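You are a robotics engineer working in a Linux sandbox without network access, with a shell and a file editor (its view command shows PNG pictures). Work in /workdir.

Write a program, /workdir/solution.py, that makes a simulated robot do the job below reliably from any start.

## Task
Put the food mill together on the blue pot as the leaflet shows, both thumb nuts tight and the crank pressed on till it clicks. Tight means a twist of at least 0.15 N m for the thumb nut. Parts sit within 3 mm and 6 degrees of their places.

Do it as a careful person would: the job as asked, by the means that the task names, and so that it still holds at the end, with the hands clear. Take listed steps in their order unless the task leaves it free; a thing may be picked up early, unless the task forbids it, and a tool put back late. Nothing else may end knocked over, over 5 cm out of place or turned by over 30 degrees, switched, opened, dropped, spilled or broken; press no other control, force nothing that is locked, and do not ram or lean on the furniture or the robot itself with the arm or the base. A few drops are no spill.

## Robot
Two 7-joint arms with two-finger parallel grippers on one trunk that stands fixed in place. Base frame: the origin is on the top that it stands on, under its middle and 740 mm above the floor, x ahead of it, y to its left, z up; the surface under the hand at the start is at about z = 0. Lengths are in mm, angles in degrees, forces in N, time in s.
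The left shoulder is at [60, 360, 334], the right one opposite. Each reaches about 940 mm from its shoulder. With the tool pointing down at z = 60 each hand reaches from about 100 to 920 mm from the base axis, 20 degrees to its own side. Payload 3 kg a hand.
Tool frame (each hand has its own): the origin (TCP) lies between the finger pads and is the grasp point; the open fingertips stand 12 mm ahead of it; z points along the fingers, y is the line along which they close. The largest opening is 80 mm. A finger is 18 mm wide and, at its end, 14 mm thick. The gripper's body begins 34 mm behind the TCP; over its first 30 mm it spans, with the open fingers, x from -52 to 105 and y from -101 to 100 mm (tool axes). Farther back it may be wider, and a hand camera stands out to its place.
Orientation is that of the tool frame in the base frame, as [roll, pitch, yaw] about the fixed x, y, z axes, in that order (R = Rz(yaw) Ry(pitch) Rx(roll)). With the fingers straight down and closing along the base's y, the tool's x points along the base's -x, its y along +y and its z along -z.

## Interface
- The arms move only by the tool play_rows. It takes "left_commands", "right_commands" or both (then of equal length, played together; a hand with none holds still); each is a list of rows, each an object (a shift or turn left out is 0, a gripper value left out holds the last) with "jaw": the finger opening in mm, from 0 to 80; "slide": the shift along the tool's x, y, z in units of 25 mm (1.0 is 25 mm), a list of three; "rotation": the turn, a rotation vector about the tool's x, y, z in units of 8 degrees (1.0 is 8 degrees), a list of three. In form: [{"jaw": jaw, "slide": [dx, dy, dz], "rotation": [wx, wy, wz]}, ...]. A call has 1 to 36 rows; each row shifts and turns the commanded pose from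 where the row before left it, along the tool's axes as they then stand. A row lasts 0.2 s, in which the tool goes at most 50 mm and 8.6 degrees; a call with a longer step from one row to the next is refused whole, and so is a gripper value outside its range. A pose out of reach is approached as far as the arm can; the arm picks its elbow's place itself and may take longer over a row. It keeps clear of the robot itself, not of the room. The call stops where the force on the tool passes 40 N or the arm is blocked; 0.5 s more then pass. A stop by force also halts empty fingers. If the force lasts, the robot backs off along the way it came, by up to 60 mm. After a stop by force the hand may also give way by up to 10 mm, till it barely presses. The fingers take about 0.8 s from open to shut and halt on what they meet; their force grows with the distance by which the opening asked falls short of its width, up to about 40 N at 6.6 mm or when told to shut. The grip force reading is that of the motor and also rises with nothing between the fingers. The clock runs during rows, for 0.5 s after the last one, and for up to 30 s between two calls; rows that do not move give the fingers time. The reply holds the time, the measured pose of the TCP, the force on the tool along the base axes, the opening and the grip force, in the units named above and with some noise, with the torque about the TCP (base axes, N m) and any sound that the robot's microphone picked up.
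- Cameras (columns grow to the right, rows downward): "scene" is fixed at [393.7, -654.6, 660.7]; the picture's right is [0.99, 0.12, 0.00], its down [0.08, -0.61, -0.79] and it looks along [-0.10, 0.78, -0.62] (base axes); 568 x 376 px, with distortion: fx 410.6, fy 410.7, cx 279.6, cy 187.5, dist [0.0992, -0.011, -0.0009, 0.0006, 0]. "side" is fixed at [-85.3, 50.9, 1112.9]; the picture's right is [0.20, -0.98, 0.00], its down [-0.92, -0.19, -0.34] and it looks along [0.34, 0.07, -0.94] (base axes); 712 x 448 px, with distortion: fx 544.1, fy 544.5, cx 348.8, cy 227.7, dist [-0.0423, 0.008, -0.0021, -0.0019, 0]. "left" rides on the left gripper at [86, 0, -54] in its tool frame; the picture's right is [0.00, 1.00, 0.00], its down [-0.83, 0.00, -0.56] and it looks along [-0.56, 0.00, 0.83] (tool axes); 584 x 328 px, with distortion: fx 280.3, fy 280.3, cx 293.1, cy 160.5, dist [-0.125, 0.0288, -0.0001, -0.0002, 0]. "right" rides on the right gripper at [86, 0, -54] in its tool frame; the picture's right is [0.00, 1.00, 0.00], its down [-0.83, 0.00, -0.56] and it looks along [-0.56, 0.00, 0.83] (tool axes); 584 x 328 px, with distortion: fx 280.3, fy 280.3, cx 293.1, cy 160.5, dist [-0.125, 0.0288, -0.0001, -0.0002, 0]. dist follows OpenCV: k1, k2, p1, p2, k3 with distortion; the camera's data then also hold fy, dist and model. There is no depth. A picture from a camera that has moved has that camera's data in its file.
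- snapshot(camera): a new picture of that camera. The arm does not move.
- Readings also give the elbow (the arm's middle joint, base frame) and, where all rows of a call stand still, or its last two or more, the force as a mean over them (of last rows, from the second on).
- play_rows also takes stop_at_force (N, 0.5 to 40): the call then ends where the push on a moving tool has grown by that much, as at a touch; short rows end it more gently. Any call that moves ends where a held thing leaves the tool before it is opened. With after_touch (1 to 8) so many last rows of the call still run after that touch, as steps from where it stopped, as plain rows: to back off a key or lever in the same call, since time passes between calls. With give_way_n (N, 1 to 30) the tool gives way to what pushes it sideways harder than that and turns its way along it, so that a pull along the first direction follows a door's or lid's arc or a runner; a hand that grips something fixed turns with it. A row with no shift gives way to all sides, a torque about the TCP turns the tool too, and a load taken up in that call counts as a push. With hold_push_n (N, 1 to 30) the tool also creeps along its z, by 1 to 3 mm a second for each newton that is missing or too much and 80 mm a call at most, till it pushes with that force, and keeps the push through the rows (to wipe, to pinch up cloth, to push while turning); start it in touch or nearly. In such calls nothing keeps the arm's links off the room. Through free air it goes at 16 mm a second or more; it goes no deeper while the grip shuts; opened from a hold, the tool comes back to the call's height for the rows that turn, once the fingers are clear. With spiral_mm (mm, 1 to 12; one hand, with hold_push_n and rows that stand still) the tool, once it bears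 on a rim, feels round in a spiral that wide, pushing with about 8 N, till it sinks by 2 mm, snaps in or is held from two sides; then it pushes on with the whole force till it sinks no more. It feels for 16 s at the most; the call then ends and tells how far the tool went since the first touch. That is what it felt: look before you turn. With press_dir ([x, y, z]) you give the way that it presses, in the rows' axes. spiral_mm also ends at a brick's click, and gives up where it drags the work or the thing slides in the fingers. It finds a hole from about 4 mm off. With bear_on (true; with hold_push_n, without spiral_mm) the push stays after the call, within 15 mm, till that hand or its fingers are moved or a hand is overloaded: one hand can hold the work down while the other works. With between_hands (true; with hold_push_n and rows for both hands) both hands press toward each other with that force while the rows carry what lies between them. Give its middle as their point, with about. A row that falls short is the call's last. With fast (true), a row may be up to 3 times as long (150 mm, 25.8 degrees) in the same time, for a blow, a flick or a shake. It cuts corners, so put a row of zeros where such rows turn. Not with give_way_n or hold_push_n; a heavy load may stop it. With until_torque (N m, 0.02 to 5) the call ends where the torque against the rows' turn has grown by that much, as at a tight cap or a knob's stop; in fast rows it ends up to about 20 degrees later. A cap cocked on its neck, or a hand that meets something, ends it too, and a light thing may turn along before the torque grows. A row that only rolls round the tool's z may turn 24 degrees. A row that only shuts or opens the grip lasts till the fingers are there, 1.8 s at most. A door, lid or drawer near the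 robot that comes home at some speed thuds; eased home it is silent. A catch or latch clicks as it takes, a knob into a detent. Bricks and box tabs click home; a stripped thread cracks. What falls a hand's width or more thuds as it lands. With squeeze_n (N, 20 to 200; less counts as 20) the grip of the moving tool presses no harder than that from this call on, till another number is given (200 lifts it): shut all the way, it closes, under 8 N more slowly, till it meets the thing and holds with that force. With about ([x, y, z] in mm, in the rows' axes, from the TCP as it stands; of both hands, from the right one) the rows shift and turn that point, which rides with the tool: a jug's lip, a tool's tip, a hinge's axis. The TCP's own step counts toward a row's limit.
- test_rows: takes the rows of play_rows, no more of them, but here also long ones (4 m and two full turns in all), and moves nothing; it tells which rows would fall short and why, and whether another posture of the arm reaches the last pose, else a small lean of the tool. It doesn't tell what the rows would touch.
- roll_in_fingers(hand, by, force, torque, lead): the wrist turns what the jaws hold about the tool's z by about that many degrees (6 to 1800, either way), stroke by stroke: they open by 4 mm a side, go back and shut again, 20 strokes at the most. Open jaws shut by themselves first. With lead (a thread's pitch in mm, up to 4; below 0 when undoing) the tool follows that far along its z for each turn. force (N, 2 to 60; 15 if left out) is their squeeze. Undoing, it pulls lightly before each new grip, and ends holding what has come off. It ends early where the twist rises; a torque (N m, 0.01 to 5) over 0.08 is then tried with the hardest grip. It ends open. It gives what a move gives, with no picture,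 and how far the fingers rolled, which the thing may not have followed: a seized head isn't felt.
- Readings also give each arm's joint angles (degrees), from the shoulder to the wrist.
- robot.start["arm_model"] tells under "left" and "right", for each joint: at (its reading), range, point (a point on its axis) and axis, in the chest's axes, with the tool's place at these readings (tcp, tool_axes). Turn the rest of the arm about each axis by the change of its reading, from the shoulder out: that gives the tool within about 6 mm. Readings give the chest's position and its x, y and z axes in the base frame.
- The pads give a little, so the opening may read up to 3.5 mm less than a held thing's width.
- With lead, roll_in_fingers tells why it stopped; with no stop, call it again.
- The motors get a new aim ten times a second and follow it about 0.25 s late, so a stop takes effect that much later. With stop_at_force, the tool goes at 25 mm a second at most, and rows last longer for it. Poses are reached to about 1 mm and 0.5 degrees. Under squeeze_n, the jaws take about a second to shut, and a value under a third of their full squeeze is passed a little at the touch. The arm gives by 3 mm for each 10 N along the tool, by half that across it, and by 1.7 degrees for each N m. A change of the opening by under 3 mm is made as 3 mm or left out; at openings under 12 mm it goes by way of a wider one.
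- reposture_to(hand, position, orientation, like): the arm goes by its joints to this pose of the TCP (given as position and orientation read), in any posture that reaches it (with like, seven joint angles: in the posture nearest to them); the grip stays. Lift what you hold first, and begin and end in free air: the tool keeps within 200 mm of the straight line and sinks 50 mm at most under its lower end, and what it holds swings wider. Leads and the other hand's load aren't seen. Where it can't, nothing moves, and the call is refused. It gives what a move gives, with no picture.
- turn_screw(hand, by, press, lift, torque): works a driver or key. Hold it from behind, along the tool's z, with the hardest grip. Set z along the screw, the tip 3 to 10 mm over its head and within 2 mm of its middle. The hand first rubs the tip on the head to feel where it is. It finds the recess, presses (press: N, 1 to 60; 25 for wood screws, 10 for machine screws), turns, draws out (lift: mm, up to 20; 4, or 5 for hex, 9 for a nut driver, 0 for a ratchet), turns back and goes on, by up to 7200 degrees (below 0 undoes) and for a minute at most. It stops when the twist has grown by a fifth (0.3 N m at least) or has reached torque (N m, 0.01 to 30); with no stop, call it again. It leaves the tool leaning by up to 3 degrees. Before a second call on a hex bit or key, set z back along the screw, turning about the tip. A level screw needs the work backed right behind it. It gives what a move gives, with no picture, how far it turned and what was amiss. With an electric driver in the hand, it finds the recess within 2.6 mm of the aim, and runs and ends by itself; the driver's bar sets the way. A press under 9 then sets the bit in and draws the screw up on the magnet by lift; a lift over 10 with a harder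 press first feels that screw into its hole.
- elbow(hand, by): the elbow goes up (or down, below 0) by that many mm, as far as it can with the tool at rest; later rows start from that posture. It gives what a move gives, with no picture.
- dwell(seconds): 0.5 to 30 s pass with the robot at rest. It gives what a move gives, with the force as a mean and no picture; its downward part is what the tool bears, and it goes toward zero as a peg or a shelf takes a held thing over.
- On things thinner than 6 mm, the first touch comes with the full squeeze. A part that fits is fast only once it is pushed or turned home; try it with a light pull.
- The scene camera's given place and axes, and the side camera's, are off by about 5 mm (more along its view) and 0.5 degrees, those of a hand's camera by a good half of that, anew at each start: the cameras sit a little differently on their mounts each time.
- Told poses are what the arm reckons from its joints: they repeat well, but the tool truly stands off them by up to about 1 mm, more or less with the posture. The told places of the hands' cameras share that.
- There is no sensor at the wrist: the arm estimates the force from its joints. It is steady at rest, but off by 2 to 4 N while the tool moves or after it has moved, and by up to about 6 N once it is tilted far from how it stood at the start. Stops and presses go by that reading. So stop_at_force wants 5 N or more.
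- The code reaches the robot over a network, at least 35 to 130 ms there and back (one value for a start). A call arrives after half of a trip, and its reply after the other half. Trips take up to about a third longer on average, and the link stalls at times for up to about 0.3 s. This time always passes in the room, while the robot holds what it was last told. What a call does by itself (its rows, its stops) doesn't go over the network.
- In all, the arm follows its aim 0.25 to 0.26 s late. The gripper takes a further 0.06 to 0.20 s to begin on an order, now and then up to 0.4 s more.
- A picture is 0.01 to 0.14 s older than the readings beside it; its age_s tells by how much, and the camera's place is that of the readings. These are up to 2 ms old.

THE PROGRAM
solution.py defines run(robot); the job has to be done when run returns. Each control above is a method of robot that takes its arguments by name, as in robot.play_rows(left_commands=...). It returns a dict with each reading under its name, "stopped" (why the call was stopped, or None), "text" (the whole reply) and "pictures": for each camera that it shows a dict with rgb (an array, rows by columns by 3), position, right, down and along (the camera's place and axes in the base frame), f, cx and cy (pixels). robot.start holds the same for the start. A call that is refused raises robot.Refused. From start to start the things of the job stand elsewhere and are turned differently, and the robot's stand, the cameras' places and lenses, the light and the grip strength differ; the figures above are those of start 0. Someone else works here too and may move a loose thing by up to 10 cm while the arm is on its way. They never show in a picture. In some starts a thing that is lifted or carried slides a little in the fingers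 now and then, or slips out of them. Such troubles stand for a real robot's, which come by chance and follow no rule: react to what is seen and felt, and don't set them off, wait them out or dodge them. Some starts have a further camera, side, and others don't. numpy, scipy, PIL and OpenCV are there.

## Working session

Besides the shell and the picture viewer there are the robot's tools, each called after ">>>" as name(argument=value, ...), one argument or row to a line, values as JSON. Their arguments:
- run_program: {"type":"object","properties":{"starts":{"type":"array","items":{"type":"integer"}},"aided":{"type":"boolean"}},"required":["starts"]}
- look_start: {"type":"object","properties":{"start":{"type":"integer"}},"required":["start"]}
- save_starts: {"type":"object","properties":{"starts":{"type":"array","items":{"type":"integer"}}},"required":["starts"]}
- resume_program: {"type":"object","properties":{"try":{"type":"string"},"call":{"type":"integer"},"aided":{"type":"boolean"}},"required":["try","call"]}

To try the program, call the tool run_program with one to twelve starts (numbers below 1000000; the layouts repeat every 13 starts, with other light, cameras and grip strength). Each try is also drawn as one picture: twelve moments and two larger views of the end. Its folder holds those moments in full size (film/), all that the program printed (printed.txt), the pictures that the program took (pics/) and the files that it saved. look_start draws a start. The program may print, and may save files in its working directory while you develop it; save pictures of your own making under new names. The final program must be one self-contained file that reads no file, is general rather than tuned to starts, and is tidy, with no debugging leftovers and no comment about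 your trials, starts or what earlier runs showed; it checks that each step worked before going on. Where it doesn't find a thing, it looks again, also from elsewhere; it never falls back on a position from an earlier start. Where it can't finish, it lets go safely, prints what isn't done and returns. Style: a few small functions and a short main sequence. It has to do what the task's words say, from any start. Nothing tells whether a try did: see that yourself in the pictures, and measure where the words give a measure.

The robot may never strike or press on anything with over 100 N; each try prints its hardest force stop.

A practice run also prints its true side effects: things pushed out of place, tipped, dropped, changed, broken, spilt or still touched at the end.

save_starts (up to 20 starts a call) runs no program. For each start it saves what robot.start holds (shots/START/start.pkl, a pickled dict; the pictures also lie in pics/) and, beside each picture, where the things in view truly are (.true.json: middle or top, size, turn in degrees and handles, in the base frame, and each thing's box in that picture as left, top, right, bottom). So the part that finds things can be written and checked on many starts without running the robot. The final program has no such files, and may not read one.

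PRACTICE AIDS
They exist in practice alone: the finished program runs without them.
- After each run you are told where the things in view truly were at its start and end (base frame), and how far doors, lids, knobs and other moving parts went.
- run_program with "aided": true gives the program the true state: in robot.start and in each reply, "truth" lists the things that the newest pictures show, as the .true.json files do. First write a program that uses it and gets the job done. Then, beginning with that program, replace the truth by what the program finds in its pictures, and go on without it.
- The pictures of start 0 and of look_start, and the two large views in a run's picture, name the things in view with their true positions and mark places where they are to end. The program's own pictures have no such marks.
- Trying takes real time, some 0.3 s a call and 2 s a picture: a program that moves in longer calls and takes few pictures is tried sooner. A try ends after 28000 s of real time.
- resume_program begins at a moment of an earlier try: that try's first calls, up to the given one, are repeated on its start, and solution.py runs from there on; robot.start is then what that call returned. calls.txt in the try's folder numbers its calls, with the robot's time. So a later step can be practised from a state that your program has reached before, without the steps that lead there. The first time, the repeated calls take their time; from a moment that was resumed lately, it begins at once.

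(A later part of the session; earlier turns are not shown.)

```bash
cd /workdir && ls && wc -l src/*.py dev/*.py
```

```text
dev
pics
runs
shots
solution.py
src
start0
v
    94 src/a_geometry.py
   136 src/b_shapes.py
   137 src/c_vision.py
   113 src/d_search.py
   193 src/e_arm.py
   125 src/f_scene.py
   163 src/g_plan.py
   296 src/h_job.py
    51 dev/base.py
     5 dev/build.py
    61 dev/bundle.py
     6 dev/dump.py
    11 dev/e1.py
    13 dev/e10.py
    27 dev/e11.py
    29 dev/e12.py
    43 dev/e2.py
    41 dev/e3.py
    24 dev/e4.py
    42 dev/e5.py
    27 dev/e6.py
    40 dev/e7.py
    21 dev/e8.py
    17 dev/e9.py
    81 dev/fake.py
    20 dev/h.py
    15 dev/handview.py
    24 dev/lib.py
    70 dev/meas.py
    18 dev/mont.py
    15 dev/mos.py
    39 dev/s1.py
     9 dev/t1.py
    17 dev/t10.py
     7 dev/t11.py
     5 dev/t12.py
     7 dev/t2.py
     7 dev/t3.py
    47 dev/t4.py
    32 dev/t5.py
     4 dev/t5b.py
    14 dev/t6.py
    13 dev/t7.py
    17 dev/t8.py
    17 dev/t9.py
    10 dev/x1.py
    64 dev/z_debug.py
  2267 total
```

```bash
cd /workdir && cat src/a_geometry.py src/b_shapes.py src/c_vision.py
```

```text
"""Assembles the food mill on the blue pot, as the leaflet shows.

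Every part has a small 3-D model. The hand cameras find the parts by fitting
these models to their pictures, a planner picks an arm and a grip that reach both
the part and its place, and each step is checked by touch and by sight.
Lengths are in mm, angles in degrees, poses are 4 x 4 matrices in the base frame.
"""
import itertools
from collections import namedtuple

import cv2
import numpy as np
from scipy import ndimage
from scipy.spatial import cKDTree
from scipy.spatial.transform import Rotation


class Setback(Exception):
    """A move didn't work out; the step can be tried again after a new look."""


# ---------------------------------------------------------------- poses

DOWN = np.diag([-1.0, 1.0, -1.0, 1.0])


def posed(shifts, rotations):
    poses = np.tile(np.eye(4), (*shifts.shape[:-1], 1, 1))
    poses[..., :3, :3] = rotations.as_matrix().reshape(*shifts.shape, 3)
    poses[..., :3, 3] = shifts
    return poses


def frame(x=0.0, y=0.0, z=0.0, yaw=0.0, pitch=0.0, roll=0.0):
    values = np.stack(np.broadcast_arrays(x, y, z, yaw, pitch, roll), -1)
    return posed(values[..., :3], Rotation.from_euler("ZYX", values.reshape(-1, 6)[:, 3:], True))


def twist(vectors):
    """Poses from shifts and rotation vectors, six numbers each."""
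    return posed(vectors[..., :3], Rotation.from_rotvec(vectors.reshape(-1, 6)[:, 3:], True))


def untwist(poses):
    turns = Rotation.from_matrix(poses.reshape(-1, 4, 4)[:, :3, :3]).as_rotvec(True)
    return np.concatenate([poses[..., :3, 3], turns.reshape(*poses.shape[:-2], 3)], -1)


def inverse(pose):
    return np.linalg.inv(pose)


def apply(pose, points):
    return points @ pose[..., :3, :3].swapaxes(-1, -2) + pose[..., None, :3, 3]


def unit(vectors):
    return vectors / (np.linalg.norm(vectors, axis=-1, keepdims=True) + 1e-12)


def raised(poses, height):
    return frame(z=height) @ poses


def backed(tools, distance):
    return tools @ frame(z=np.negative(distance))


def gap(a, b):
    """Distance and angle between poses."""
    step = untwist(inverse(a) @ b)
    return np.linalg.norm(step[..., :3], axis=-1), np.linalg.norm(step[..., 3:], axis=-1)


def ramp(values, low, high):
    return np.clip((values - low) / (high - low), 0, 1)


def wrap(angle):
    return (angle + 180) % 360 - 180


def bearing(vector):
    return np.degrees(np.arctan2(vector[..., 1], vector[..., 0]))


def tilt(pose):
    return np.degrees(np.arccos(np.clip(pose[..., 2, 2], -1, 1)))


def line(start, end, step, turn=7.0):
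    """Poses from start (left out) to end, at most step mm and turn degrees apart."""
    count = int(max(np.divide(gap(start, end), (step, turn)))) + 1
    return start @ twist(np.linspace(0, untwist(inverse(start) @ end), count + 1)[1:])


# ---------------------------------------------------------------- shapes

def skin(grid):
    """The quads between neighbouring points of a grid."""
    corners = grid[:-1, :-1], grid[1:, :-1], grid[1:, 1:], grid[:-1, 1:]
    return np.stack(corners, 2).reshape(-1, 4, 3)


def lathe(*profile, x=0.0, y=0.0):
    """A round solid from its outline: (radius, height) points, anticlockwise."""
    r, z = np.array(profile + profile[:1], float).T
    turn = np.linspace(0, 2 * np.pi, 73 if r.max() > 40 else 33)[:, None]
    return skin(np.stack([x + r * np.cos(turn), y + r * np.sin(turn), z + 0 * turn], -1))


def rod(radius, low, high, x=0.0, y=0.0):
    return lathe((0, low), (radius, low), (radius, high), (0, high), x=x, y=y)


def slab(top, under):
    """A solid from its top face, anticlockwise, and the way to its under face."""
    top = np.array(top, float)
    walls = skin(np.stack([top + under, top], 1)[[0, 1, 2, 3, 0]])
    return np.concatenate([walls, [top, (top + under)[::-1]]])


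def box(x0, x1, y0, y1, z0, z1):
    return slab([(x0, y0, z1), (x1, y0, z1), (x1, y1, z1), (x0, y1, z1)], (0, 0, z0 - z1))


def around(count, *solids):
    """The solids, repeated evenly round the z axis."""
    return [apply(frame(yaw=360 * i / count), s) for i in range(count) for s in solids]


def thinned(points, spacing):
    return points[np.unique(points // spacing, axis=0, return_index=True)[1]]


def scatter(solid, spacing):
    """Points spread over the faces of a solid."""
    points = []
    for a, b, c, d in solid:
        counts = np.linalg.norm([b - a, d - a], axis=1) * 1.5 // spacing + 2
        s, t = np.mgrid[0:1:counts[0] * 1j, 0:1:counts[1] * 1j].reshape(2, -1, 1)
        points.append((a + s * (b - a)) * (1 - t) + (d + s * (c - d)) * t)
    return thinned(np.concatenate(points), spacing)


def sample(clouds):
    """About 90 points, the same number from each cloud."""
    chance = np.random.default_rng(0)
    return np.concatenate([chance.choice(cloud, 90 // len(clouds)) for cloud in clouds])


class Shape:
    """A rigid body: faces, the edges that a camera may see, and points on its surface.

    The first `painted` solids have the colour that gives the body away. It looks the
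    same after 1 / `symmetry` of a turn, and rests on the table at the (pitch, roll)
    pairs in `rests`, the upright one first.
    """

    def __init__(self, solids, colour="any", painted=1, symmetry=360, rests=((0, 0),)):
        self.solids, self.colour, self.symmetry = solids, colour, symmetry
        faces = np.concatenate(solids)
        normals = unit(np.cross(faces[:, 2] - faces[:, 0], faces[:, 3] - faces[:, 1]))
        real = np.linalg.norm(normals, axis=1) > 0.5
        self.faces, self.normals = faces[real], normals[real]
        clouds = [scatter(solid, 4) for solid in solids]
        self.points = np.concatenate(clouds)
        self.samples, self.painted = sample(clouds), sample(clouds[:painted])
        turned = [frame(pitch=pitch, roll=roll) for pitch, roll in rests]
        self.rests = [raised(t, -apply(t, faces)[..., 2].min()) for t in turned]
        self.trace_edges()

    def trace_edges(self):
        """Cut the edges into short pieces, each with the normals of its two faces."""
        starts, ends = self.faces.reshape(-1, 3), np.roll(self.faces, -1, 1).reshape(-1, 3)
        twin = cKDTree(np.c_[starts, ends]).query(np.c_[ends, starts])[1]
        counts = np.ceil(np.linalg.norm(ends - starts, axis=1) / 4 - 1e-6).astype(int)
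        counts[twin <= np.arange(len(twin))] = 0
        edge = np.repeat(np.arange(len(counts)), counts)
        self.pieces = (ends - starts)[edge] / counts[edge, None]
        order = np.arange(len(edge)) - (np.cumsum(counts) - counts)[edge]
        self.middles = starts[edge] + self.pieces * (order[:, None] + 0.5)
        self.sides = self.normals[edge // 4], self.normals[twin[edge] // 4]
        self.sharp = (self.sides[0] * self.sides[1]).sum(1) < 0.75


def finger(gap):
    """The pad, tip and shank of the finger that stands `gap` mm from the hand's middle."""
    shank = [(9.7, 21.7, -30), (9.7, 30.8, -30), (9.7, 14.8, -5.52), (9.7, 8, -5.52)]
    solids = (box(-8.6, 8.6, 0, 9.34, -5.5, 9.7), box(-8.6, 8.6, 9.36, 14.4, -5.5, 9.7),
              slab(shank, (-19.4, 0, 0)))
    return [solid + (0, gap, 0) for solid in solids]


POT = Shape([lathe((82.3, 0), (82.3, 90), (78.5, 90), (78.5, 6), (0, 6), (0, 0)),
             *around(2, box(-27, 27, 106.5, 113.5, 64, 69), box(20, 27, 80, 106.4, 64, 69),
                     box(-27, -20, 80, 106.4, 64, 69))], "blue", symmetry=2)
BOWL = Shape([*around(2, box(-9.5, 9.5, 95, 132.5, 58, 69)),
              lathe((43, 0), (53, 0), (53, 4), (86, 73), (88.4, 73), (88.4, 75), (84.1, 75),
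                    (48.8, 3), (43, 3)),
              *around(2, box(87, 110.3, -11.5, 11.5, 71, 75), rod(2.9, 75, 95, x=98)),
              *around(4, apply(frame(yaw=45), box(68, 94.2, -7.1, 7.1, 30, 34)))],
             "red", painted=2, symmetry=2)
DISC = Shape([lathe((3.1, 0), (48.4, 0), (48.4, 3), (8.6, 3), (8.6, 19), (4.5, 19), (3.1, 17))],
             "grey")
PADDLE = Shape([lathe((0, 5), (2.5, 5), (2.5, 16), (7, 16), (7, 50.5), (3.75, 50.5),
                      (3.75, 92.5), (2.5, 92.5), (2.5, 104.5), (0, 104.5)),
                *around(3, slab([(10.8, -1.8, 2), (45.6, -6.4, 2), (41.3, 22.4, 20),
                                 (11.2, 4.2, 20)], (0, 1.7, -2)))],
               "grey", 4, symmetry=3, rests=((0, 0), (12, -110)))
SPACER = Shape([lathe((4.15, 0), (8.75, 0), (8.75, 16.5), (5.2, 16.5), (4.15, 15))], "grey",
               rests=((0, 0), (90, 0)))
BAR = Shape([box(-112, 112, -12, 12, 0, 8), rod(4.8, 8, 8.05),
             *around(2, rod(3.9, 8, 8.05, x=98))], symmetry=2)
BAR.rests.append(frame(z=14))
BAR_REST = Shape([box(-65, 65, -8, 8, 0, 6), *around(2, box(40, 50, -30, 30, 0, 14))])
NUT = Shape([lathe((3.6, 0), (10, 0), (10, 4), (12.7, 4), (12.7, 16), (3.6, 16))], "dark",
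            rests=((0, 0), (90, 0)))
CRANK = Shape([lathe((0, 5), (7, 5), (11.1, 13), (11.1, 34), (7, 39), (0, 39), x=58.3),
               lathe((3.85, 0), (8.7, 0), (8.7, 17), (7, 19.3), (0, 19.3), (0, 2)),
               box(7, 68.3, -5.2, 5.2, 0.3, 5)], "red", symmetry=1,
              rests=((0, 0), (-2, 91), (-2, -91), (-19, 180)))
FULL_POT = Shape([*POT.solids, *(solid + (0, 0, 60) for solid in BOWL.solids)], "blue", symmetry=2)
LEAFLET = Shape([slab([(-210, -96, 5), (210, -96, 5), (210, 56, 265), (-210, 56, 265)], (0, 1, -1)),
                 box(-210, 210, -93, 96, 0, 2)], "grey", symmetry=1)
FINGER, OPEN_JAWS = Shape(finger(0)), Shape(around(2, *finger(40)))
STAND = Shape([rod(52, 0, 55), box(-100, 58, -30, 30, 55, 115), rod(20, 115, 700),
               *(solid + (60, y, 0) for y in (-360, 360) for solid in (
                   lathe((0, 0), (78, 0), (64, 140), (64, 400), (0, 400)),
                   box(-155, -10, -96, 96, 0, 20), box(-155, -10, -70, 70, 20, 100)))])


# ---------------------------------------------------------------- vision

FOCAL, CANVAS = 280.0, (720, 420)
LENS = np.array([[FOCAL, 0, CANVAS[0] / 2], [0, FOCAL, CANVAS[1] / 2], [0, 0, 1]])


def edge_keys(pixels, directions):
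    """Pixels with their edges' directions, as points for a nearest-neighbour search."""
    double = 2 * np.arctan2(directions[..., 1], directions[..., 0])
    return np.concatenate([pixels, 2.5 * np.stack([np.cos(double), np.sin(double)], -1)], -1)


class View:
    """A picture, freed of distortion, with its camera's pose and the edges in it."""

    def __init__(self, picture, pose, in_front=()):
        lens = np.array([[picture["f"], 0, picture["cx"]], [0, picture["fy"], picture["cy"]],
                         [0, 0, 1]])
        maps = cv2.initUndistortRectifyMap(lens, np.array(picture["dist"]), None, LENS, CANVAS,
                                           cv2.CV_32FC1)
        rgb = np.asarray(picture["rgb"], np.float32)
        self.rgb = cv2.remap(rgb, *maps, cv2.INTER_CUBIC, borderMode=cv2.BORDER_REPLICATE)
        inner = np.pad(np.ones(np.subtract(rgb.shape[:2], 4), np.uint8), 2)
        self.valid = cv2.remap(inner, *maps, cv2.INTER_NEAREST)
        self.pose, self.in_front = pose, list(in_front)
        self.edges = cKDTree(self.find_edges())

    def find_edges(self):
        smooth = cv2.GaussianBlur(np.sqrt(self.rgb.clip(0) + 40) * 200, (0, 0), 0.6)
        slopes = np.stack([cv2.Sobel(smooth, -1, 1, 0), cv2.Sobel(smooth, -1, 0, 1)])
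        strength = np.sqrt((slopes ** 2).sum((0, 3)))
        steepest = (slopes ** 2).sum(0).argmax(-1)[None, ..., None]
        across = unit(np.moveaxis(np.take_along_axis(slopes, steepest, 3)[..., 0], 0, -1))
        dx, dy = (across * strength[..., None]).astype(np.int16).transpose(2, 0, 1).copy()
        rows, columns = np.nonzero(cv2.Canny(dx, dy, 550, 900, L2gradient=True) & self.valid)
        pixels, across = np.c_[columns, rows], across[rows, columns]
        step = across / np.abs(across).max(1, keepdims=True)
        low, top, high = (ndimage.map_coordinates(strength, (pixels + k * step).T[::-1], order=1)
                          for k in (-1, 0, 1))
        peak = np.clip((high - low) / np.maximum(4 * top - 2 * low - 2 * high, 1), -0.6, 0.6)
        return edge_keys(pixels + peak[:, None] * step, across[:, ::-1] * (-1, 1))

    def project(self, points):
        local = apply(inverse(self.pose), points)
        return FOCAL * local[..., :2] / np.maximum(local[..., 2:], 1) + LENS[:2, 2]

    def shows(self, points):
        columns, rows = np.clip(self.project(points), 0, np.subtract(CANVAS, 1)).astype(int).T
        return self.valid[rows, columns] > 0

    def hidden(self, points, bodies):
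        """Which of the points lie behind a face of the bodies, given as (shape, pose)."""
        hidden = np.zeros(len(points), bool)
        for shape, pose in bodies:
            eye = apply(inverse(pose), self.pose[None, :3, 3])
            rays, faces = apply(inverse(pose), points) - eye, shape.faces - eye
            depth = (faces[:, 0] * shape.normals).sum(1)
            faces, normals, depth = faces[depth < 0], shape.normals[depth < 0], depth[depth < 0]
            ways, middles = unit(rays), unit(faces.mean(1))
            cones = np.einsum("fkc,fc->fk", unit(faces), middles).min(1)
            ray, face = np.nonzero(ways @ middles.T >= cones)
            walls = np.cross(faces, np.roll(faces, -1, 1))[face]
            within = (np.einsum("rkc,rc->rk", walls, ways[ray]) <= 1e-6).all(1)
            behind = ((rays - ways)[ray] * normals[face]).sum(1) < depth[face]
            hidden[ray[within & behind]] = True
        return hidden

    def outline(self, shape, pose, others):
        """The edge pieces of a shape that show here, in its own frame, and their weights."""
        sight = shape.middles - apply(inverse(pose), self.pose[None, :3, 3])
        first, second = ((sight * side).sum(1) < 0 for side in shape.sides)
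        chosen = np.flatnonzero((first != second) | (first & shape.sharp))
        chosen = chosen[self.shows(apply(pose, shape.middles[chosen]))]
        bodies = [(shape, pose), *others, *self.in_front]
        chosen = chosen[~self.hidden(apply(pose, shape.middles[chosen]), bodies)]
        middles, pieces = shape.middles[chosen], shape.pieces[chosen]
        lengths = np.linalg.norm(self.trace(pose, middles, pieces)[1], axis=1)
        return middles, pieces, lengths * np.where((first != second)[chosen], 1, 0.5)

    def trace(self, poses, middles, pieces):
        pixels = self.project(apply(poses, middles))
        return pixels, self.project(apply(poses, middles + pieces)) - pixels

    def support(self, poses, middles, pieces, weights, slack):
        """For each pose, how much of an outline lies on edges of the picture."""
        keys = edge_keys(*self.trace(poses, middles, pieces))
        misses = self.edges.query(keys, distance_upper_bound=3 * slack)[0]
        return np.exp(-0.5 * (misses / slack) ** 2) @ weights


def refine(shape, views, others, pivot, start, change, spread):
    """Pull a pose onto the pictures' edges; returns it with the share that agrees."""
    stiffness = np.diag(1 / np.square(spread))
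    pose = pivot @ twist(change) @ start
    for i, slack in enumerate([4, 3, 3, 2, 2, 1.5, 1.5, 1, 1, 1, 1, 1]):
        if i % 6 == 0:
            outlines = [view.outline(shape, pose, others) for view in views]
        matrix, pull = stiffness.copy(), -stiffness @ change
        for view, (middles, pieces, weights) in zip(views, outlines):
            pixels, along = view.trace(pose, middles, pieces)
            misses, nearest = view.edges.query(edge_keys(pixels, along))
            across = unit(along[:, ::-1] * (1, -1))
            errors = ((view.edges.data[nearest, :2] - pixels) * across).sum(1)
            depth = apply(inverse(view.pose) @ pose, middles)[:, 2:]
            push = np.c_[FOCAL * across, ((LENS[:2, 2] - pixels) * across).sum(1)] / depth
            push = push @ view.pose[:3, :3].T @ pivot[:3, :3]
            lever = apply(inverse(pivot) @ pose, middles) - change[:3]
            effect = np.c_[push, np.radians(np.cross(lever, push))]
            trust = 0.3 * weights * np.exp(-0.5 * (misses / slack) ** 2)
            matrix += effect.T * trust @ effect
            pull += effect.T * trust @ errors
        change = change + np.linalg.solve(matrix, pull)
        pose = pivot @ twist(change) @ start
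    agreed = sum(v.support(pose, *outline, 1.5) for v, outline in zip(views, outlines))
    doubt = 0.002 * np.sum((change / spread) ** 2)
    return pose, agreed / (sum(outline[2].sum() for outline in outlines) + 20) - doubt


def fit(shape, pose, views, others, spread, pivot=None):
    """The pose near the given one that best matches the pictures, and how well (0 to 1).

    `spread` is the likely error: three shifts and three turns, in the pivot's frame.
    """
    pivot = frame(*pose[:3, 3]) if pivot is None else pivot
    start = inverse(pivot) @ pose
    changes = np.random.default_rng(0).normal(size=(400, 6)) * spread
    poses = pivot @ twist(changes) @ start
    ratings = np.zeros(len(poses))
    for view in views:
        outline = view.outline(shape, pose, others)
        stride = len(outline[0]) // 120 + 1
        ratings += stride * view.support(poses, *(a[::stride] for a in outline), 3)
    fits = [refine(shape, views, others, pivot, start, change, spread)
            for change in [np.zeros(6), *changes[np.argsort(-ratings)[:3]]]]
    return max(fits, key=lambda found: found[1])
```

```bash
cd /workdir && cat src/d_search.py src/e_arm.py
```

```text
# ---------------------------------------------------------------- searching the table

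CELL, LEVEL, CORNER, CELLS = 4.0, 8.0, np.array([-200.0, -1000.0]), (340, 500)


def colours(view):
    """How far each pixel has a colour, judged against the wooden top; "any" is all but wood."""
    tones = np.log(view.rgb.clip(0) + 8)
    wooden = (-np.diff(tones) > (0.08, 0.15)).all(-1) & (view.valid > 0)
    tones -= np.median(tones[wooden], 0) if wooden.mean() > 0.03 else np.log([180, 143, 96])
    light, cold, red = tones.mean(-1), tones[..., 2] - tones[..., 0], tones[..., 0] - tones[..., 1]
    pale, blue, dark = ramp(cold, 0.2, 0.45), ramp(cold, 0.85, 1.2), ramp(-light, 0.3, 0.7)
    return {"any": np.max([pale, ramp(-light, 0.55, 1.0), ramp(abs(red), 0.25, 0.45)], 0), "blue": blue,
            "red": ramp(red, 0.4, 0.7), "dark": dark * pale, "grey": pale * (1 - blue) * (1 - dark)}


def uncovered(view, bodies):
    """The pixels that none of the bodies cover."""
    mask = view.valid.copy()
    for shape, pose in [*bodies, *view.in_front]:
        faces = apply(pose, shape.faces)
        ahead = (apply(inverse(view.pose), faces)[..., 2] > 20).all(1)
        for face in view.project(faces[ahead]).round().astype(np.int32):
            cv2.fillConvexPoly(mask, face, 0)
    return cv2.erode(mask, np.ones((7, 7), np.uint8))


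def cells_to_pixels(view, height):
    plane = [[0, CELL, CORNER[0]], [CELL, 0, CORNER[1]], [0, 0, height], [0, 0, 1]]
    return LENS @ inverse(view.pose)[:3] @ plane


def evidence(views, colour, bodies, table, top):
    """For each cell over the table: how much it shows as not wood, and in the colour."""
    sums = np.zeros((int(top / LEVEL + 1.5), *CELLS, 3), np.float32)
    for view in views:
        cues = colours(view)
        backed = cv2.warpPerspective(table.astype(np.uint8), cells_to_pixels(view, 0), CANVAS)
        image = np.dstack([cues["any"], cues[colour], backed]).astype(np.float32)
        image *= (backed * uncovered(view, bodies))[..., None]
        for level, layer in enumerate(sums):
            layer += cv2.warpPerspective(image, cells_to_pixels(view, level * LEVEL), CELLS[::-1],
                                         flags=cv2.INTER_LINEAR | cv2.WARP_INVERSE_MAP)
    return (sums[..., :2] + (0.1, 0)) / (sums[..., 2:] + 0.3)


def table_top(views):
    """The cells of the wooden top."""
    wood = (evidence(views, "any", [], np.ones(CELLS), 0)[0, ..., 0] < 0.2).astype(np.uint8)
    patches = ndimage.label(cv2.morphologyEx(wood, cv2.MORPH_OPEN, np.ones((7, 7))))[0]
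    largest = np.bincount(patches[patches > 0], minlength=2).argmax()
    hull = cv2.convexHull(np.argwhere(patches.T == largest).astype(np.int32))
    return cv2.fillConvexPoly(np.zeros(CELLS, np.uint8), hull, 1) > 0


def probes(shape, rest):
    """Points of a resting shape, points of its colour, and points of bare table round it."""
    ground = np.mgrid[-240:240:4, -240:240:4, 0:1].reshape(3, -1).T
    shadow = cKDTree(apply(rest, shape.points) * (1, 1, 0))
    bare = sample([ground[abs(shadow.query(ground, distance_upper_bound=20)[0] - 12) < 4]])
    groups = apply(rest, shape.samples), apply(rest, shape.painted), bare
    return [group[group[:, 2] < 110] for group in groups]


def cells_of(points):
    cells = ((points[..., :2] - CORNER) / CELL).round().astype(int)
    return tuple(np.moveaxis(np.clip(cells, 0, np.subtract(CELLS, 1)), -1, 0))


def guesses(shape, views, bodies, table):
    """Places of a shape on the table with their ratings by colour, the likeliest first."""
    groups = [probes(shape, rest) for rest in shape.rests]
    cubes = evidence(views, shape.colour, bodies, table, np.vstack(sum(groups, []))[:, 2].max())
    free = table & (ndimage.maximum_filter(cubes[..., 0].max(0), 7) > 0.4)
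    for other, pose in bodies:
        points = apply(pose, other.points)
        free[cells_of(points[points[:, 2] < 30])] = False
    cells, strides = np.argwhere(free), np.array([CELLS[1], 1, np.prod(CELLS)])
    origins, solid, coloured = cells @ strides[:2], cubes[..., 0] ** 2, cubes[..., 1].copy()
    ratings, poses = [], []
    for rest, group in zip(shape.rests, groups):
        for turn in frame(yaw=np.arange(0, 360 // shape.symmetry if tilt(rest) < 1 else 360, 6)):
            steps = [(apply(turn, g) / (CELL, CELL, LEVEL)).round() @ strides for g in group]
            body, painted, bare = (
                cube.take(origins + step.astype(int)[:, None], mode="clip").mean(0)
                for cube, step in zip((solid, coloured, solid), steps))
            best = np.argsort(bare - body - painted / 2)[:200]
            ratings.append((body + painted / 2 - bare)[best])
            poses.append(frame(*(CORNER + CELL * cells[best]).T) @ turn @ rest)
    ratings, poses = np.concatenate(ratings), np.concatenate(poses)
    while len(ratings):
        best = poses[ratings.argmax()]
        yield ratings.max(), best
        distances, angles = gap(best, poses)
        apart = (distances > 20) | (angles > 20) | (abs(poses[:, 2, 3] - best[2, 3]) > 5)
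        ratings, poses = ratings[apart], poses[apart]


def search(shape, views, bodies, table):
    """Where a shape rests on the table, among the known bodies; None if it isn't seen."""
    found = []
    for rating, pose in itertools.islice(guesses(shape, views, bodies, table), 12):
        middle = apply(pose, shape.points).mean(0, keepdims=True)
        clear = [v for v in views if (v.shows(middle) & ~v.hidden(middle, bodies + v.in_front))]
        clear.sort(key=lambda view: np.linalg.norm(view.pose[:3, 3] - middle))
        pose, score = fit(shape, pose, clear[:4], bodies, (3, 3, 1, 0.5, 0.5, 3))
        found.append((rating + score if score > 0.45 else 0, pose))
        merit, pose = max(found, key=lambda item: item[0])
        if len(found) >= 4 and merit > 1.05:
            return pose
    return None


# ---------------------------------------------------------------- arms

def balls(x0, x1, y0, y1, z0, z1, radius):
    """Balls (x, y, z, radius) that fill a box."""
    axes = [np.unique(np.linspace(low + radius, high - radius, int((high - low) / radius / 1.5) + 1))
            for low, high in ((x0, x1), (y0, y1), (z0, z1))]
    return np.stack(np.meshgrid(*axes, radius), -1).reshape(-1, 4)


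FINGER_BALLS = np.vstack([balls(-9, 9, 0, 15, -6, 12, 5), balls(-10, 10, 8, 28, -34, -6, 8)])
HAND_BALLS = np.vstack([
    balls(-20, 20, -103, 103, -48, -34, 7), balls(-20, 20, -103, 103, -112, -38, 20),
    balls(-53, -25, -17, 17, -82, -44, 10), balls(76, 110, -14, 14, -82, -48, 10),
    balls(20, 84, -10, 10, -96, -68, 10), balls(-20, 20, -94, 94, -152, -112, 20),
    balls(-52, 52, -52, 52, -260, -100, 52)])


class Arm:
    """One arm: its readings, its kinematics and its camera."""

    def __init__(self, robot, name):
        self.robot, self.name, self.side = robot, name, 1 if name == "left" else -1
        self.load, self.clicked = None, False
        self.read(robot.start)
        model, chest = robot.start["arm_model"][name], robot.start["chest position"]
        self.zero, self.limits = np.array(model["at"]), np.array(model["range"])
        self.pivots, self.axes = np.add(model["point"], chest), unit(np.array(model["axis"]))
        self.tool = frame(*np.add(model["tcp"], chest))
        self.tool[:3, :3] = np.transpose(model["tool_axes"])
        self.foot = self.pivots[0] * (1, 1, 0)
        self.home = self.station(60, 450, 0)
        self.mount = frame(86, 0, -54, pitch=-34.2) @ frame(yaw=90)

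    def read(self, reply):
        roll, pitch, yaw = reply[self.name + "_orientation"]
        self.pose = frame(*reply[self.name + "_position"], yaw, pitch, roll)
        self.joints = np.array(reply[self.name + "_joint angles"])
        self.opening = reply[self.name + "_opening"]
        self.torque = reply[self.name + "_ft_torque"][2]
        self.clicked |= "snap" in str(reply.get("heard"))

    # -- moving

    def rows(self, poses):
        steps = untwist(inverse(np.array([self.pose, *poses[:-1]])) @ poses)
        return [{"slide": (s[:3] / 25).tolist(), "rotation": (s[3:] / 8).tolist()} for s in steps]

    def play(self, rows, **options):
        """Play the rows; returns why they were stopped, if they were."""
        reply = self.robot.play_rows(**{self.name + "_commands": rows}, **options)
        self.read(reply)
        if self.load and (self.opening < 3 or "left the tool" in str(reply["stopped"])):
            dropped, self.load = self.load, None
            dropped.put(None)
            raise Setback(f"the {dropped.name} slipped out of the fingers")
        return reply["stopped"]

    def follow(self, poses):
        for first in range(0, len(poses), 36):
            stopped = self.play(self.rows(poses[first:first + 36]))
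            if stopped:
                raise Setback(f"the {self.name} arm was stopped: {stopped}")
        if np.greater(gap(self.pose, poses[-1]), (5, 3)).any():
            raise Setback(f"the {self.name} arm fell short")

    def move(self, goal, step=20):
        self.follow(line(self.pose, goal, step))

    def settle(self, goal):
        """Move, then take out what friction leaves of the error."""
        for _ in range(3):
            self.move(goal, 10)
            if np.hypot(*(goal - self.pose)[:2, 3]) < 0.3:
                break

    def feel(self, goal, step=2, force=6):
        """Move slowly toward the goal; returns whether a touch ended the move."""
        poses = line(self.pose, goal, step)
        return any(self.play(self.rows(poses[first:first + 36]), stop_at_force=force)
                   for first in range(0, len(poses), 36))

    def jaws(self, opening):
        if opening > 0:
            self.load = None
        self.play([{"jaw": min(opening, 80)}] * 2)

    def swing(self, goal):
        """Go by the joints from one overhead pose to another, ending with the elbow up."""
        count = int(abs(self.polar(goal) - self.polar(self.pose))[0] / 70) + 1
        for tool, like in zip(*self.overhead(self.sweep(self.pose, goal, count))):
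            angles = Rotation.from_matrix(tool[:3, :3]).as_euler("xyz", True)
            self.read(self.robot.reposture_to(hand=self.name, position=tool[:3, 3].tolist(),
                                              orientation=angles.tolist(), like=like.tolist()))
        if gap(self.pose, goal)[0] > 5:
            raise Setback(f"the {self.name} arm was stopped overhead")

    # -- seeing

    def snap(self):
        return self.robot.snapshot(camera=self.name)["pictures"][self.name]

    def look(self):
        fingers = self.pose @ frame(yaw=[0, 180]) @ frame(y=self.opening / 2)
        return View(self.snap(), self.pose @ self.mount, [(FINGER, pose) for pose in fingers])

    def calibrate(self, pictures):
        """Find the camera's true mount from the open fingers, which stay put in its pictures."""
        blend = dict(pictures[0], rgb=np.mean([picture["rgb"] for picture in pictures], 0))
        seen, score = fit(OPEN_JAWS, np.eye(4), [View(blend, self.mount)], [],
                          (2, 2, 3.5, 0.2, 0.2, 0.2), self.mount)
        if score > 0.45:
            self.mount = inverse(seen) @ self.mount

    # -- kinematics

    def station(self, outward, distance, lean, spin=0):
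        """A tool pose high over the table, at a bearing to the arm's own side."""
        values = np.broadcast_arrays(outward * self.side, distance, 380, spin * self.side, lean, 0)
        return self.unpolar(np.stack(values, -1))

    def polar(self, tool):
        """Bearing, distance and height from the arm's foot; the tool's spin, lean and roll."""
        offset = tool[..., :3, 3] - self.foot
        angles = Rotation.from_matrix((tool @ DOWN)[..., :3, :3]).as_euler("ZYX", True)
        spin = wrap(angles[..., 0] - bearing(offset) + 45 * self.side) - 45 * self.side
        return np.stack([bearing(offset), np.hypot(*offset.T[:2]), offset[..., 2], spin,
                         *angles.T[1:]], -1)

    def unpolar(self, values):
        toward, distance, height, spin, lean, roll = np.moveaxis(values, -1, 0)
        return (frame(*self.foot, toward) @ frame(distance, 0, height, spin, lean, roll)) @ DOWN

    def sweep(self, start, end, count=None):
        """Poses that swing round the arm's foot from start (left out) to end."""
        a, b = self.polar(start), self.polar(end)
        if count is None:
            span = abs(b - a)
            way = np.linalg.norm([np.radians(span[0]) * max(a[1], b[1]), *span[1:3]])
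            count = int(max(way / 35, np.linalg.norm([span[0] + span[3], *span[4:]]) / 7)) + 1
        return self.unpolar(np.linspace(a, b, count + 1)[1:])

    def overhead(self, tools):
        """Poses above everything on the table, near the tool poses, and their joint angles."""
        outward, spin = (self.polar(tools) * self.side).T[[0, 3]]
        outward, spin = np.clip(outward, -65, 70), np.clip(spin, -195, 105)
        joints = np.stack(np.broadcast_arrays(-outward, -19, 0, 132, 0, 67, spin), -1)
        return self.station(outward, 450, 0, spin), joints

    def climb(self):
        """Legs that lead overhead when nothing is known about the way."""
        back = backed(self.pose, 40)
        high = raised(back, np.clip(380 - back[2, 3], 0, 200))
        return line(self.pose, back, 10), line(back, high, 30), self.sweep(high, self.overhead(high)[0])

    def chain(self, joints):
        """The tool's pose, and the joints' points and axes, for rows of joint angles."""
        link, pivots, axes = np.eye(4), [], []
        for pivot, axis, angle in zip(self.pivots, self.axes, (joints - self.zero).T):
            turn = twist(angle[:, None] * np.r_[0, 0, 0, axis])
            turn[:, :3, 3] = pivot - turn[:, :3, :3] @ pivot
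            link = link @ turn
            pivots.append(link[:, :3] @ np.r_[pivot, 1])
            axes.append(link[:, :3, :3] @ axis)
        return link @ self.tool, np.stack(pivots, 1), np.stack(axes, 1)

    def solve(self, joints, goals):
        """The joint angles that the arm comes to on small steps to the goals, one for each row."""
        for _ in range(2):
            tools, pivots, axes = self.chain(joints)
            error = np.c_[(goals - tools)[:, :3, 3] / 300,
                          np.radians(untwist(goals @ inverse(tools))[:, 3:])]
            effect = np.dstack([np.cross(axes, tools[:, None, :3, 3] - pivots) / 300, axes])
            damped = effect.swapaxes(1, 2) @ effect + 1e-3 * np.eye(6)
            step = (effect @ np.linalg.solve(damped, error[..., None]))[..., 0]
            joints = joints + np.degrees(step).clip(-25, 25)
        return joints

    def hand_balls(self, opening):
        finger = FINGER_BALLS + (0, opening / 2, 0, 0)
        return np.vstack([HAND_BALLS, finger, finger * (1, -1, 1, 1)])

    def posture(self, joints, goals):
        """For each row of joint angles: its strain (infinite if the goal is missed), and
        the centres of balls that stand for the forearm and wrist."""
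        tools, pivots, axes = self.chain(joints)
        spare = np.minimum(joints - self.limits[:, 0], self.limits[:, 1] - joints)
        spare[:, 3] = np.minimum(spare[:, 3], joints[:, 3] - 35)
        good = (gap(tools, goals)[0] < 3) & (spare.min(1) > 2)
        forearm = np.linspace(pivots[:, 3], pivots[:, 4], 6, axis=1)
        wrist = pivots[:, 4:5] + axes[:, 5:6] * np.array([[-75], [75]])
        return np.where(good, (ramp(spare, 30, 0) ** 2).sum(1), np.inf), np.hstack([forearm, wrist])
```

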